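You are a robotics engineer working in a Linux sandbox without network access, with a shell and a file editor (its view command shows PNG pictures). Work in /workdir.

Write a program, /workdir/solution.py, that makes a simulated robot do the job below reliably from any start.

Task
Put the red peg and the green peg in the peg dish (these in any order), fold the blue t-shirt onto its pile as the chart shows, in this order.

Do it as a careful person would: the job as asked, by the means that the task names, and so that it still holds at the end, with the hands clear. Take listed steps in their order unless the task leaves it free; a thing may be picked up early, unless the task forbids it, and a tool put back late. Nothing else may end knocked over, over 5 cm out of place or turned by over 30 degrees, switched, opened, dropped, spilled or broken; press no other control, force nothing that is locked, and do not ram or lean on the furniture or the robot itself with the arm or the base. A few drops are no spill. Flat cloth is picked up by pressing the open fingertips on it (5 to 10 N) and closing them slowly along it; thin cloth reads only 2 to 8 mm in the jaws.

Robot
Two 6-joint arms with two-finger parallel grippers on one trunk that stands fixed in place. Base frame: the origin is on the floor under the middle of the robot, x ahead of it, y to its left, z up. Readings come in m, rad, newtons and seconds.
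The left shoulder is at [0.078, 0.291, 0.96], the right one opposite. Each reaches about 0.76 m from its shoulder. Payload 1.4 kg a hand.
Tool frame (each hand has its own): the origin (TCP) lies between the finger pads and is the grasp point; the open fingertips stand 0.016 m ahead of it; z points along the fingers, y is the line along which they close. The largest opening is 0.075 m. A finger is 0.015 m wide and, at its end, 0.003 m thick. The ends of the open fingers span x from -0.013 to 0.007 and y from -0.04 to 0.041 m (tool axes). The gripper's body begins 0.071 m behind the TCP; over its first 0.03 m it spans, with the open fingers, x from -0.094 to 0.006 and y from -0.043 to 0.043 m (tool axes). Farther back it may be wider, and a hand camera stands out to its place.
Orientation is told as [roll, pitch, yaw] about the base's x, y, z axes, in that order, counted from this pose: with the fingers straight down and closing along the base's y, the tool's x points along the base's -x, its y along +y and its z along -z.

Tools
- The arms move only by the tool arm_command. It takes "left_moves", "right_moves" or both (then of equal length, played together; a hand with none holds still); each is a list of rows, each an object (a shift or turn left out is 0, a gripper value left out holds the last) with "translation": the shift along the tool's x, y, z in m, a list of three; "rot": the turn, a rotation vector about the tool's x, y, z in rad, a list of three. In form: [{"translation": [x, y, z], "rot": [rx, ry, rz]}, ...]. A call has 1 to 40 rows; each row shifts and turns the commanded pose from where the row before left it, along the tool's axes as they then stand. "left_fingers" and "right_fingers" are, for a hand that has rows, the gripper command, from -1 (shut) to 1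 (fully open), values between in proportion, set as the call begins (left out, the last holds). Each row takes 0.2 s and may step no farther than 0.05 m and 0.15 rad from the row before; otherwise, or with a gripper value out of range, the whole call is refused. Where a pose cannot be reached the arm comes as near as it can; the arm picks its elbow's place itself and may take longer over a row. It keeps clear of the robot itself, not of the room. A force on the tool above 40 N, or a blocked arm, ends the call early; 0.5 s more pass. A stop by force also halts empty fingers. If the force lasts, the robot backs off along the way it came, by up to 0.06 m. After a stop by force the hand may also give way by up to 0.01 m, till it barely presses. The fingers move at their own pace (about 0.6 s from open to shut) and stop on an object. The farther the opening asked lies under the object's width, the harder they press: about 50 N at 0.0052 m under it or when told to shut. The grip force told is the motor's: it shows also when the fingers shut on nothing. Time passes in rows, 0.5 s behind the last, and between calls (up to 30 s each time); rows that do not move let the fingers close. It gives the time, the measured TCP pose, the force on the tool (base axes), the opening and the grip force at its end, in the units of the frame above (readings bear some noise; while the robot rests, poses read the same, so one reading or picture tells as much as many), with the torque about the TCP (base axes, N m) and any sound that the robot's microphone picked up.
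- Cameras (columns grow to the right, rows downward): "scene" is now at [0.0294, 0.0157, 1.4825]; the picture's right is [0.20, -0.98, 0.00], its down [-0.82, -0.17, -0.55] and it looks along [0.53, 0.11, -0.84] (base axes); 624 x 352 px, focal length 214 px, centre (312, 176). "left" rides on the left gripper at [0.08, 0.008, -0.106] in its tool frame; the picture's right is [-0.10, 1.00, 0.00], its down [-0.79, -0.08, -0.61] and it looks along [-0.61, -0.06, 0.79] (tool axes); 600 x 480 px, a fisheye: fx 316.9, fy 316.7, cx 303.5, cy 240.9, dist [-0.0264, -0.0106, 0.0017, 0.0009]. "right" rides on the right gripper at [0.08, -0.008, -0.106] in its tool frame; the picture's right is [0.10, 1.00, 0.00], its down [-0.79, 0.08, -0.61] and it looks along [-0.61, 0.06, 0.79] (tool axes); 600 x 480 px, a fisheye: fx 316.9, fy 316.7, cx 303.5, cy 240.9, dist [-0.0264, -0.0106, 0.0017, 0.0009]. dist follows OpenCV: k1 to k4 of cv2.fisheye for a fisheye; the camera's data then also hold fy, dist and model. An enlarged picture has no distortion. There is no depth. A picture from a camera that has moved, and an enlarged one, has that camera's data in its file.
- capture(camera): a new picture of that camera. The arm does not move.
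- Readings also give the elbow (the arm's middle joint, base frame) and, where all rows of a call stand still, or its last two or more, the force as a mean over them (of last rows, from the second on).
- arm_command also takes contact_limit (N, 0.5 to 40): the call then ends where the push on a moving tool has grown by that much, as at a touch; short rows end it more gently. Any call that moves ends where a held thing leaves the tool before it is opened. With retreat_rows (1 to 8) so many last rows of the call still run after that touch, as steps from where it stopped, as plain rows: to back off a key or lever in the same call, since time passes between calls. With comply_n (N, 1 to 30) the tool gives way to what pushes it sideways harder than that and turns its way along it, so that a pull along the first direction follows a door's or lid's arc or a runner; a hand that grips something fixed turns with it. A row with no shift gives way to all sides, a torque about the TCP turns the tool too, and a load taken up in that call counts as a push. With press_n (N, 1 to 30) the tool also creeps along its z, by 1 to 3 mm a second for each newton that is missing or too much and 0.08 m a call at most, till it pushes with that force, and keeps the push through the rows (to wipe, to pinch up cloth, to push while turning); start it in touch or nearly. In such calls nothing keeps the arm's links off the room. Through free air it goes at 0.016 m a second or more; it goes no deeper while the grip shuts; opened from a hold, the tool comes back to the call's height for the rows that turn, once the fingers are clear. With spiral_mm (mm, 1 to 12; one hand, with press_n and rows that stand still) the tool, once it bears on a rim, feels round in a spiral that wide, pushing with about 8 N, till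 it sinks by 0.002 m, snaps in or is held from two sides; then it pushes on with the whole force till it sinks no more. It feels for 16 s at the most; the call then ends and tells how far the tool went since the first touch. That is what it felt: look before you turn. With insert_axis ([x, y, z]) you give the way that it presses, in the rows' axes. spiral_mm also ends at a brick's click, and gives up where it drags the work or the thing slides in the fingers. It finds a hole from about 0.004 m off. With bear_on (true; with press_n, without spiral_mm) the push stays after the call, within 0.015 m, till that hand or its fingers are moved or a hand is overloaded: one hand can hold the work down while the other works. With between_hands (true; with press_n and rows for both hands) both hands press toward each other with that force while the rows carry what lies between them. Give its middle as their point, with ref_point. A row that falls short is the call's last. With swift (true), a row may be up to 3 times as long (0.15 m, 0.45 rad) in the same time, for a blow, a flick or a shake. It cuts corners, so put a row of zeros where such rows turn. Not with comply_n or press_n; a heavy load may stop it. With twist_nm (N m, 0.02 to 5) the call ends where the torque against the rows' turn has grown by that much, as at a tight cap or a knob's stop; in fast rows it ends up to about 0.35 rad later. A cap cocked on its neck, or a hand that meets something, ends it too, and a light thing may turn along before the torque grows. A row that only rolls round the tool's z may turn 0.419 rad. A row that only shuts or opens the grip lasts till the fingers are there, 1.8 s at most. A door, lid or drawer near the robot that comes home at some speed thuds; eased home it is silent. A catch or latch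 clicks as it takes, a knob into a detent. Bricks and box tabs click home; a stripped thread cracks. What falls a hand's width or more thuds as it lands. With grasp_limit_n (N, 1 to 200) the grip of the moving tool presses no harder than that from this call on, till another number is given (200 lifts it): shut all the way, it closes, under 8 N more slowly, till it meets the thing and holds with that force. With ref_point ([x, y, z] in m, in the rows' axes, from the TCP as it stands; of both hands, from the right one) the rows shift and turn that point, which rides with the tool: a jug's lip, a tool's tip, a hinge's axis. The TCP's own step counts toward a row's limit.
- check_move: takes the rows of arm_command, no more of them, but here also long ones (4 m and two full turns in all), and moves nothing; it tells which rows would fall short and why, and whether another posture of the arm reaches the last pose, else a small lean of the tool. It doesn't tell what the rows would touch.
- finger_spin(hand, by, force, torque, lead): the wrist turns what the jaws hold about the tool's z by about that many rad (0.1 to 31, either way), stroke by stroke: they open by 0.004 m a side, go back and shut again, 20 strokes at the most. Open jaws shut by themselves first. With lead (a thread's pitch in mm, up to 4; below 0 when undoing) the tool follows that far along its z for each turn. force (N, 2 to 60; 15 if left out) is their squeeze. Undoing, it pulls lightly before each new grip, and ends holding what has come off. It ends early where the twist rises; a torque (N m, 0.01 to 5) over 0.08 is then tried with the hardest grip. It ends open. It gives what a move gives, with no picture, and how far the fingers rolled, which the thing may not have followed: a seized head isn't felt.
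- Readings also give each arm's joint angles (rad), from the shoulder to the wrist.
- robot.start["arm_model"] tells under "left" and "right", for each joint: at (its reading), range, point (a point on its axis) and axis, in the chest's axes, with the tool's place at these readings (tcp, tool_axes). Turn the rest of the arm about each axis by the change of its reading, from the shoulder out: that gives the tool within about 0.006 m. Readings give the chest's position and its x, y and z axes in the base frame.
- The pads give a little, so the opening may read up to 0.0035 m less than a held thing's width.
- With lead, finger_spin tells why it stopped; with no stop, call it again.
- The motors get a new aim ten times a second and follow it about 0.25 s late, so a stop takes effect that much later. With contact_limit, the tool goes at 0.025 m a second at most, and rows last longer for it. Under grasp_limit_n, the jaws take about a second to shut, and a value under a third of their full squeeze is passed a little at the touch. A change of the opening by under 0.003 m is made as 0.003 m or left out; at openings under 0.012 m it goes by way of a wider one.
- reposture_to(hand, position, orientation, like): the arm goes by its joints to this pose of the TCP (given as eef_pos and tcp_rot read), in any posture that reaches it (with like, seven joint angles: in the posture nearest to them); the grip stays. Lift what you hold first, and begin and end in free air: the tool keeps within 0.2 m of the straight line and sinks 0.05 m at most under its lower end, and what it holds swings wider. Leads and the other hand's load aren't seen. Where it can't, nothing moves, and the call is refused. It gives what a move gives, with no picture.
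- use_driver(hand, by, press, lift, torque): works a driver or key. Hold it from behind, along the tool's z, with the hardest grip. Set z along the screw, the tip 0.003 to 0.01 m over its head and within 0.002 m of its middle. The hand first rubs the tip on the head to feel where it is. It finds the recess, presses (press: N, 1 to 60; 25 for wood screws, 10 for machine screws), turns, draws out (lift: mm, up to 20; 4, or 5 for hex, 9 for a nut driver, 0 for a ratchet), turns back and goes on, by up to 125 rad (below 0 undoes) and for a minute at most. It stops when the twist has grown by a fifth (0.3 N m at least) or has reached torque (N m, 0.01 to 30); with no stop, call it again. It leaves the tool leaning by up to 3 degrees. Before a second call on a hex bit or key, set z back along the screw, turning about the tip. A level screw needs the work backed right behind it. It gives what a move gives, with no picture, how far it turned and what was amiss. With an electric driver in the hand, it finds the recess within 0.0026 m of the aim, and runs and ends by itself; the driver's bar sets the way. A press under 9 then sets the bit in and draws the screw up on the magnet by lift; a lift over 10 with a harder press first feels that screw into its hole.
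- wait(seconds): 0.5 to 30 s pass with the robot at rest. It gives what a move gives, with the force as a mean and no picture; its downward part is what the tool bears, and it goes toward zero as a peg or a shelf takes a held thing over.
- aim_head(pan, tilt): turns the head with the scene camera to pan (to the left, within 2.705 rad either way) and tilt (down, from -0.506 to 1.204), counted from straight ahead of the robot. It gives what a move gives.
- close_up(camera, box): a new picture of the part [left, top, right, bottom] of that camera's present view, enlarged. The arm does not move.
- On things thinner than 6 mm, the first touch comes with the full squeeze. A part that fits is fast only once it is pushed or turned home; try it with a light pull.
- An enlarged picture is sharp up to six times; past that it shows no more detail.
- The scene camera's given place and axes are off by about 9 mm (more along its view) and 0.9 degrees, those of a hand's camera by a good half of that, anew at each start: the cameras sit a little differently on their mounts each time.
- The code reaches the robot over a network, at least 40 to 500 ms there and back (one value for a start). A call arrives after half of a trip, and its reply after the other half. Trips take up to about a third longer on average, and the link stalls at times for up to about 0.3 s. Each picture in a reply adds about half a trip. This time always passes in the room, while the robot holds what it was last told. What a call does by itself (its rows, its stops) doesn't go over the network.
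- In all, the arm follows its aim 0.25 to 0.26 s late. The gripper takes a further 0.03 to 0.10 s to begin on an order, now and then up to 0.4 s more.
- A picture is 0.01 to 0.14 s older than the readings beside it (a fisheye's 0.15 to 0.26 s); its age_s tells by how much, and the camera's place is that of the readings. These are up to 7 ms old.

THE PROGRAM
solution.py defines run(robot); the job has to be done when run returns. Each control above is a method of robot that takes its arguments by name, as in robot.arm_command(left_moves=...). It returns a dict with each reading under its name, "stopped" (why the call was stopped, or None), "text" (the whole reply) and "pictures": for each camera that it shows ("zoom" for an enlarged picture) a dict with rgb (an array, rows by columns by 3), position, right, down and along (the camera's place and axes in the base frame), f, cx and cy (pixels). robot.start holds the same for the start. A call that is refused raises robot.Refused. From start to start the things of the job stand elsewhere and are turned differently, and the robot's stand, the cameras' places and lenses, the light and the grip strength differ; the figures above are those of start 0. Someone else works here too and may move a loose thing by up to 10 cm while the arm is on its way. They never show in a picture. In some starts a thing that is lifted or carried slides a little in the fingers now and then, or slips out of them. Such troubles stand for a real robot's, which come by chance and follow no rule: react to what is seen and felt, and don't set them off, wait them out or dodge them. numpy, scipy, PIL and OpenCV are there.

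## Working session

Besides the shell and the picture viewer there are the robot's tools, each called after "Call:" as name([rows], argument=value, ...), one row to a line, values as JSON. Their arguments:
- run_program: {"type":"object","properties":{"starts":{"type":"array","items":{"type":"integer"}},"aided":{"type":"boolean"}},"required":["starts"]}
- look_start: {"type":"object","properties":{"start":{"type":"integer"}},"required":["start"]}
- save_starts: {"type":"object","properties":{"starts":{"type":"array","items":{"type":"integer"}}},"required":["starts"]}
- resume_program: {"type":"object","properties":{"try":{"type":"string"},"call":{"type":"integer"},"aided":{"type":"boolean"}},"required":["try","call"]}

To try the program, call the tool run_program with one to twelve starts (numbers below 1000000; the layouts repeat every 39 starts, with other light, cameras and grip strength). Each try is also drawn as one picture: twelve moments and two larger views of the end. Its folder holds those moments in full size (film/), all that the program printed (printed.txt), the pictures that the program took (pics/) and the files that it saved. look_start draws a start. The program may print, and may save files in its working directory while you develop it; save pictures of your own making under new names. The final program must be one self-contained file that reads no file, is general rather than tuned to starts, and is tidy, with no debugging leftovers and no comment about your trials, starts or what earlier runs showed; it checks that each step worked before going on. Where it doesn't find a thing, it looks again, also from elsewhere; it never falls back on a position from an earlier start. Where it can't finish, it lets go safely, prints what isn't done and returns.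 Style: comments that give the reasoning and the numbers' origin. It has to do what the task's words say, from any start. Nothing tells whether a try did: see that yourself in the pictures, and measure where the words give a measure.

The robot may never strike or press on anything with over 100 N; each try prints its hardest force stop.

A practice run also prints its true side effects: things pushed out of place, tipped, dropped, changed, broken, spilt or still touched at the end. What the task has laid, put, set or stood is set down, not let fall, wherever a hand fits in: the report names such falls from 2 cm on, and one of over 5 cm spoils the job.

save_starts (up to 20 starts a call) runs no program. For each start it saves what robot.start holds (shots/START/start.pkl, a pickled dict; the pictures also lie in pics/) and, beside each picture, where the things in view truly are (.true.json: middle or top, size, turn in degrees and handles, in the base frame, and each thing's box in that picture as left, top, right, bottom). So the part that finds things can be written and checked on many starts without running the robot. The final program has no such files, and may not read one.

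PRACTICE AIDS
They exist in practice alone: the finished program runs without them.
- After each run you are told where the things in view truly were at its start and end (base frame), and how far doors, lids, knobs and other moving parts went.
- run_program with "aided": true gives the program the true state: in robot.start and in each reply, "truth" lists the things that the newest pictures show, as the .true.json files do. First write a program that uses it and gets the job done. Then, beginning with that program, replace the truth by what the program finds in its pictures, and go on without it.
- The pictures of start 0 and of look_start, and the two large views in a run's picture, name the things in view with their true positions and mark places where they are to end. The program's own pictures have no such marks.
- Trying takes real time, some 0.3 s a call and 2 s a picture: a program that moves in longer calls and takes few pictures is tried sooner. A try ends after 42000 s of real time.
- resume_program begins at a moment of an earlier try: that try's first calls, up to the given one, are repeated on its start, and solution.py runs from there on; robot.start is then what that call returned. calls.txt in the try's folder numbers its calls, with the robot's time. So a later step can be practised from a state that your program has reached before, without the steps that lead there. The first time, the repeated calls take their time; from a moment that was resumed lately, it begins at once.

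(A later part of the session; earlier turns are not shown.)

```bash
cd /workdir; ls; ls src tools sim runs view | head -120; wc -l src/*.py tools/*.py sim/*.py sim/kern.src e.py
```

```text
e.py
pics
runs
shots
sim
solution.py
src
start0
tools
view
runs:
003_start6
004_start6
005_start0
005_start12
005_start16
005_start17
005_start21
005_start22
005_start23
005_start29
005_start3
005_start33
005_start36
005_start8
006_start2
006_start25
006_start4
006_start5
006_start6
006_start8
007_start2
007_start25
007_start32
007_start38
007_start4
007_start5
008_start1
008_start10
008_start14
008_start15
008_start7
008_start9
009_start1
009_start10
009_start14
009_start15
009_start7
009_start9

sim:
cloth.py
draw.py
jit.py
kern.src
t1.py
t2.py
t3.py

src:
cam.py
exp.py
kin.py

tools:
coll.py
fake.py
load.py
sheet.py
stiff.py

view:
a.png
b.png
   14 src/cam.py
   79 src/exp.py
   29 src/kin.py
   32 tools/coll.py
   26 tools/fake.py
    8 tools/load.py
   17 tools/sheet.py
   22 tools/stiff.py
   96 sim/cloth.py
   55 sim/draw.py
  185 sim/jit.py
   14 sim/t1.py
    9 sim/t2.py
   11 sim/t3.py
  252 sim/kern.src
   42 e.py
  891 total
```

```bash
cd /workdir; cat src/kin.py src/cam.py src/exp.py; cat tools/coll.py tools/stiff.py tools/fake.py tools/load.py tools/sheet.py
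```

```text
import numpy as np
from scipy.spatial.transform import Rotation as Rot
DOWN = np.diag([-1.0, 1.0, -1.0])
SIDE = {'left': 1.0, 'right': -1.0}
L0, L1, L2, L3, BEND = 0.02, 0.264, 0.2523, 0.0739, 0.2401
W2T = np.array([0.044, 0.0, 0.1664])
LO = np.array([-2.583, -1.536, 0.035, -1.536, 0.035, -2.059]); HI = np.array([3.019, 2.059, 3.054, 1.536, 3.107, 2.059])
def rpy2R(rpy): return Rot.from_euler('xyz', rpy).as_matrix() @ DOWN
def R2rpy(R): return Rot.from_matrix(R @ DOWN.T).as_euler('xyz')
def ik(hand, p, R):
    s = SIDE[hand]
    w = np.asarray(p) - R @ W2T - np.array([0.06, 0.3 * s, 0.96])
    a = np.arctan2(w[1], w[0])
    u = np.array([np.cos(a), np.sin(a), 0]); v = np.array([-np.sin(a), np.cos(a), 0])
    z = R[:, 2]
    phi = np.arctan2(z @ u, z[2])
    if phi < -1.0: phi += 2 * np.pi
    yaw = np.arcsin(np.clip(z @ v, -1, 1))
    d = np.sin(phi) * u + np.cos(phi) * np.array([0, 0, 1.0])
    n = -np.cos(phi) * u + np.sin(phi) * np.array([0, 0, 1.0])
    x0 = -n; y0 = np.cross(z, x0)
    roll = np.arctan2(R[:, 0] @ y0, R[:, 0] @ x0)
    r = w @ u - L0 - L3 * np.sin(phi); h = w[2] - L3 * np.cos(phi)
    c = (r * r + h * h - L1 * L1 - L2 * L2) / (2 * L1 * L2)
    if abs(c) > 1: return None
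    e = np.arccos(c)
    q1 = np.arctan2(r, h) - np.arctan2(L2 * np.sin(e), L1 + L2 * np.cos(e))
    q2 = e + BEND
    return np.array([-s * a, q1, q2, phi - q1 - q2, np.pi / 2 + s * yaw, -s * roll])
import cv2
def project(c, P):
    d = np.asarray(P, float) - c['position']
    x, y, z = d @ c['right'], d @ c['down'], d @ c['along']
    if c.get('model') == 'fisheye':
        r = np.hypot(x, y) + 1e-12; t = np.arctan2(r, z); k = c['dist']
        td = t * (1 + k[0] * t**2 + k[1] * t**4 + k[2] * t**6 + k[3] * t**8)
        return np.stack([c['cx'] + c['f'] * td * x / r, c['cy'] + c['fy'] * td * y / r], -1)
    z = np.maximum(z, 1e-6)
    return np.stack([c['cx'] + c['f'] * x / z, c['cy'] + c['f'] * y / z], -1)
def ortho(c, x0, x1, y0, y1, res, z=0.74):
    X, Y = np.meshgrid(np.arange(x1, x0, -res), np.arange(y1, y0, -res), indexing='ij')
    uv = project(c, np.stack([X, Y, np.full_like(X, z)], -1)).astype(np.float32)
    return cv2.remap(c['rgb'], uv[..., 0], uv[..., 1], cv2.INTER_LINEAR)
import time, builtins
np.set_printoptions(precision=4,suppress=True,linewidth=200)
_log=open('log.txt','w')
def log(*a): builtins.print(*a,file=_log,flush=True)
TZ=0.74
def ori(az=0.0, tilt=0.0, roll=0.0):
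    return (Rot.from_euler('z',az)*Rot.from_euler('y',-tilt)*Rot.from_euler('z',roll)).as_matrix()@DOWN
def ok(h,p,R,m=0.08):
    q=ik(h,p,R)
    return q is not None and np.all(q>LO+m) and np.all(q<HI-m) and q[2]>BEND+0.35
def fit(h,p,R):
    a=np.arctan2(p[1]-0.3*SIDE[h],p[0]-0.06); v=np.array([-np.sin(a),np.cos(a),0])
    for d in np.arange(0,1.9,0.03):
        for s in (-1,1):
            Q=Rot.from_rotvec(v*d*s).as_matrix()@R
            if ok(h,p,Q): return Q
    log('NO FIT',h,p); return R
def pinch_pose(h,xy,ang,slack=0.6):
    best=None
    for da in np.arange(-slack,slack+1e-6,0.1):
      for flip in (0,np.pi):
        for t in np.arange(-0.35,0.66,0.1):
            R=ori(ang+da+flip-np.pi/2,t)
            p=np.array([xy[0],xy[1],TZ])-R[:,2]*0.016+[0,0,0.007*abs(np.sin(t))]
            if ok(h,p,R) and ok(h,p+[0,0,0.06],R):
                c=abs(t-0.15)+abs(da)*1.0+0.3*abs(ik(h,p,R)[5])
                if best is None or c<best[0]: best=(c,p,R)
    return None if best is None else best[1:]
class Bot:
    def __init__(s, robot):
        s.r=robot; s.last=robot.start; s.t0=time.time()
        s.cmd={h:s.meas(h) for h in SIDE}
    def meas(s,h): return np.array(s.last[h+'_eef_pos']), rpy2R(s.last[h+'_tcp_rot'])
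    def rows(s,poses,start):
        p,R=start; out=[]
        for q,Q in poses:
            out.append({'translation':(R.T@(q-p)).tolist(),'rot':Rot.from_matrix(R.T@Q).as_rotvec().tolist()}); p,R=q,Q
        return out
    def go(s, step=0.045, rstep=0.14, n=None, fingers=None, opts=None, **goal):
        goal={h:(g if isinstance(g,list) else [g]) for h,g in goal.items()}
        K=len(next(iter(goal.values()))); path={h:[] for h in goal}; cur=dict(s.cmd)
        for k in range(K):
            m=1; seg={}
            for h in goal:
                p,R=cur[h]; q,Q=goal[h][k]
                still=q is None and Q is None
                q=p if q is None else np.array(q,float); Q=R if Q is None else Q
                if not still: Q=fit(h,q,Q)
                w=Rot.from_matrix(R.T@Q).as_rotvec(); seg[h]=(p,R,q,w); cur[h]=(q,Q)
                m=max(m,int(np.ceil(np.linalg.norm(q-p)/step)),int(np.ceil(np.linalg.norm(w)/rstep)))
            if n: m=max(m,n if np.isscalar(n) else n[k])
            for h in goal:
                p,R,q,w=seg[h]
                path[h]+=[(p+(q-p)*i/m,R@Rot.from_rotvec(w*i/m).as_matrix()) for i in range(1,m+1)]
        N=len(next(iter(path.values())))
        for i in range(0,N,40):
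            kw=dict(opts or {})
            for h in goal:
                kw[h+'_moves']=s.rows(path[h][i:i+40],s.cmd[h]); s.cmd[h]=path[h][i:i+40][-1]
                if fingers is not None:
                    f=fingers.get(h) if isinstance(fingers,dict) else fingers
                    if f is not None: kw[h+'_fingers']=f
            t=time.time(); s.last=r=s.r.arm_command(**kw)
            msg=f"t={r['t']} rows {N} real {time.time()-t:.1f} {opts or ''} {fingers}"
            for h in goal:
                p,R=s.meas(h); msg+=f"\n   {h} p={p} err={((p-s.cmd[h][0])*1000).round(1)} rerr={np.degrees(Rot.from_matrix(R@s.cmd[h][1].T).as_rotvec()).round(1)} F={r[h+'_contact_force']} T={r[h+'_ft_torque']} w={r[h+'_gripper_width']} gf={r[h+'_grip_force']}"
            for l in r['text'].split('\n'):
                if not l.startswith(('t:','chest','head','left_','right_','left joints allow','right joints allow')): msg+='\n   !! '+l
            log(msg)
            if r['stopped'] or 'press_n' in kw:
                for h in goal: s.cmd[h]=s.meas(h)
                if r['stopped']: break
        return r
    def snap(s,cam='scene',box=None):
        r=s.r.capture(camera=cam) if box is None else s.r.close_up(camera=cam,box=box)
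        for t in r.get('truth',[]):
            if t['name']=='blue t-shirt': log('   shirt',{k:v for k,v in t.items() if k not in('name','box')}); s.shirt=t
        return next(iter(r['pictures'].values()))
PARK={'left':([0.2,0.45,1.0],ori(0.8,0.2)),'right':([0.2,-0.45,1.0],ori(-0.8,0.2))}
import pickle,glob,sys,re,numpy as np
sys.path.insert(0,'src'); from kin import *
np.set_printoptions(precision=3,suppress=True,linewidth=200)
TOOL=np.array([[0,0,0,.014],[-.008,0,-.025,.025],[-.025,0,-.05,.035]]+[[x,y,-.085,.022] for x in(-.078,-.044,-.01) for y in(-.028,.028)]+[[-.044,0,-.125,.034],[-.044,0,-.166,.038],[.08,0,-.106,.016],[.05,0,-.115,.01],[.02,0,-.125,.01]])
def balls(h,p,R):
    q=ik(h,p,R); s=SIDE[h]; a=-s*q[0]; u=np.array([np.cos(a),np.sin(a),0]); d=lambda t:np.sin(t)*u+[0,0,np.cos(t)]
    sh=np.array([.06,.3*s,.96])+L0*u; el=sh+L1*d(q[1]); wp=el+L2*d(q[1]+q[2]-BEND)
    return np.r_[np.c_[p+TOOL[:,:3]@R.T,TOOL[:,3]],[[*(el+(wp-el)*k),.04] for k in np.linspace(0,1,6)]]
def gap(A,B): D=np.linalg.norm(A[:,None,:3]-B[None,:,:3],axis=2)-A[:,3:]-B[:,3]; return D.min(),np.unravel_index(D.argmin(),D.shape)
def body(A,zl=0.87):
    lo,hi=np.array([-.3,-.41,zl]),np.array([.157,.41,.893]); D=np.linalg.norm(A[:,:3]-np.clip(A[:,:3],lo,hi),axis=1)-A[:,3]; return D.min(),D.argmin()
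ok1=[];ok2=[];b1=[];b2=[]
for f in glob.glob('runs/009*/Q.pkl'):
    for goal,cmd,t in pickle.load(open(f,'rb')):
        if 'short' not in t:
            B={h:balls(h,*g[-1]) for h,g in goal.items()}
            for h in B: ok1.append((*body(B[h]),B[h][body(B[h])[1]]))
            if len(B)==2: ok2.append(gap(*B.values())[0])
            continue
        L=t.split('\n'); m=[re.match(r"(\w+) hand would fall short: row 2 \(row 2: the arm would meet the (\w+).*?short by ([\d.]+) m and ([\d.]+)",l) for l in L]
        if not all(m) or any(float(k[4])>0.05 for k in m): continue
        P={h:g[-1] for h,g in goal.items()}
        for k in m:
            g=goal[k[1]]; d=g[0][0]-g[1][0]; P[k[1]]=(g[1][0]+d/np.linalg.norm(d)*float(k[3]),g[1][1])
        if any(ik(h,*P[h]) is None for h in P): continue
        B={h:balls(h,*P[h]) for h in P}
        if m[0][2]=='robot': A=B[m[0][1]]; b1.append((*body(A),A[body(A)[1]],P[m[0][1]][0]))
        elif len(B)==2: b2.append(gap(*B.values()))
print('ok body',[(round(a[0],3),int(a[1])) for a in sorted(ok1,key=lambda a:a[0])[:12]],len(ok1))
print('ok arms',np.sort(ok2)[:15],len(ok2))
for a in sorted(b1,key=lambda a:a[0])[::2]: print('body',round(a[0],3),a[1],a[2],a[3])
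print([(round(float(a[0]),3),*map(int,a[1])) for a in sorted(b2)])
import pickle,glob,sys,numpy as np
sys.path.insert(0,'src'); from kin import *
np.set_printoptions(precision=3,suppress=True,linewidth=200)
def jac(h,p,R):
    q=ik(h,p,R); M=[]
    for k in range(6):
        d=np.zeros(6); d[k]=1e-5; M.append((ik(h,p+d[:3],Rot.from_rotvec(d[3:]).as_matrix()@R)-q)/1e-5)
    return np.linalg.inv(np.array(M).T)
A=[]
for f in glob.glob('runs/009*/D.pkl'):
    D=pickle.load(open(f,'rb')); S={}
    for k,d in enumerate(D):
        for h in d['hands']:
            p,R=np.array(d[h+'_eef_pos']),rpy2R(d[h+'_tcp_rot']); e=ik(h,*d['cmd'][h])-ik(h,p,R); J=jac(h,p,R); tau=-J.T@np.r_[d[h+'_contact_force'],d[h+'_ft_torque']]
            A.append((f,h,d['tag'],e,tau,p-d['cmd'][h][0],np.array(d[h+'_contact_force'])))
for f in sorted({a[0] for a in A}):
  for h in SIDE:
    B=[a for a in A if a[0]==f and a[1]==h]; E=np.array([a[3] for a in B]); T=np.array([a[4] for a in B])
    if len(B)<8: continue
    fr=np.array([a[2] in('high','hover','up','park') for a in B])
    print(f[8:16],h[0],'K',np.array([np.polyfit(E[:,j],T[:,j],1)[0] for j in range(6)]).round(0),'cor',np.array([np.corrcoef(E[:,j],T[:,j])[0,1] for j in range(6)]).round(2),'free |e| max',(abs(E[fr]).max(0)*1000).round(0))
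for a in [a for a in A if 'start7' in a[0]][2:22]: print(a[1],a[2].ljust(7),(a[3]*1000).round(0),a[4].round(2),(a[5]*1000).round(1),a[6])
# dry run: ideal arms, the start's picture, to catch slips in the code
import pickle, json, sys, os, numpy as np
from scipy.spatial.transform import Rotation as Rot
sys.path.insert(0,'/workdir/src'); import kin
class Fake:
    class Refused(Exception): pass
    def __init__(s,n):
        s.start=pickle.load(open(f'/workdir/shots/{n}/start.pkl','rb')); s.truth=sum((json.load(open(f'/workdir/shots/{n}/pics/000_{c}.true.json'))['things'] for c in ('scene','left','right')),[])
        s.start['truth']=s.truth; s.st=dict(s.start); s.P={h:(np.array(s.st[h+'_eef_pos']),kin.rpy2R(s.st[h+'_tcp_rot'])) for h in kin.SIDE}
    def arm_command(s,**kw):
        k=3 if kw.get('swift') else 1
        for h in kin.SIDE:
            for i,r in enumerate(kw.get(h+'_moves',[])):
                assert np.linalg.norm(r['translation'])<=0.05*k and np.linalg.norm(r['rot'])<=0.15*k
                p,R=s.P[h]; s.P[h]=(p+R@r['translation'],R@Rot.from_rotvec(r['rot']).as_matrix()); q=kin.ik(h,*s.P[h])
                if q is None or (q<kin.LO).any() or (q>kin.HI).any(): print('unreachable',s.st['t'],h,i,s.P[h][0],q)
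            s.st[h+'_eef_pos']=s.P[h][0]; s.st[h+'_tcp_rot']=kin.R2rpy(s.P[h][1])
        s.st['t']+=0.7+0.2*max(len(kw.get(h+'_moves',[])) for h in kin.SIDE); s.st['text']=''
        return dict(s.st)
    def capture(s,camera): return dict(s.st,pictures={camera:s.start['pictures'][camera]})
    def close_up(s,camera,box): return s.capture(camera)
    def aim_head(s,**k): return s.st
    def check_move(s,**k): return dict(text="")
os.makedirs('/tmp/fk',exist_ok=True); os.chdir('/tmp/fk')
for n in sys.argv[1:]:
    g={}; exec(open('/workdir/solution.py').read(),g); f=Fake(int(n)); g['run'](f); print(n,'time',f.st['t']); os.system('grep "NO FIT" log.txt')
import json, glob, numpy as np, cv2, sys
sys.path.insert(0,'/workdir/src')
def load(f):
    c=json.load(open(f[:-4]+'.json'))
    for k in ('position','right','down','along','dist'):
        if k in c: c[k]=np.array(c[k])
    c['rgb']=cv2.imread(f)[...,::-1].copy()
    return c
import sys, numpy as np, cv2
def sheet(ims, cols, out, scale=1.0, labels=None):
    ims=[cv2.imread(i) if isinstance(i,str) else i for i in ims]
    ims=[cv2.resize(i,None,fx=scale,fy=scale,interpolation=cv2.INTER_AREA if scale<1 else cv2.INTER_CUBIC) for i in ims]
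    h=max(i.shape[0] for i in ims); w=max(i.shape[1] for i in ims)
    rows=(len(ims)+cols-1)//cols
    S=np.zeros((rows*h,cols*w,3),np.uint8)
    for k,i in enumerate(ims):
        if i.ndim==2: i=cv2.cvtColor(i,cv2.COLOR_GRAY2BGR)
        r,c=divmod(k,cols); S[r*h:r*h+i.shape[0],c*w:c*w+i.shape[1]]=i
        if labels: 
            cv2.putText(S,str(labels[k]),(c*w+4,r*h+16),0,0.5,(0,0,0),3); cv2.putText(S,str(labels[k]),(c*w+4,r*h+16),0,0.5,(0,255,255),1)
    cv2.imwrite(out,S)
if __name__=='__main__':
    out,cols,scale=sys.argv[1],int(sys.argv[2]),float(sys.argv[3])
    fs=sys.argv[4:]
    sheet(fs,cols,out,scale,[f.split('/')[-1][:-4] for f in fs])
```

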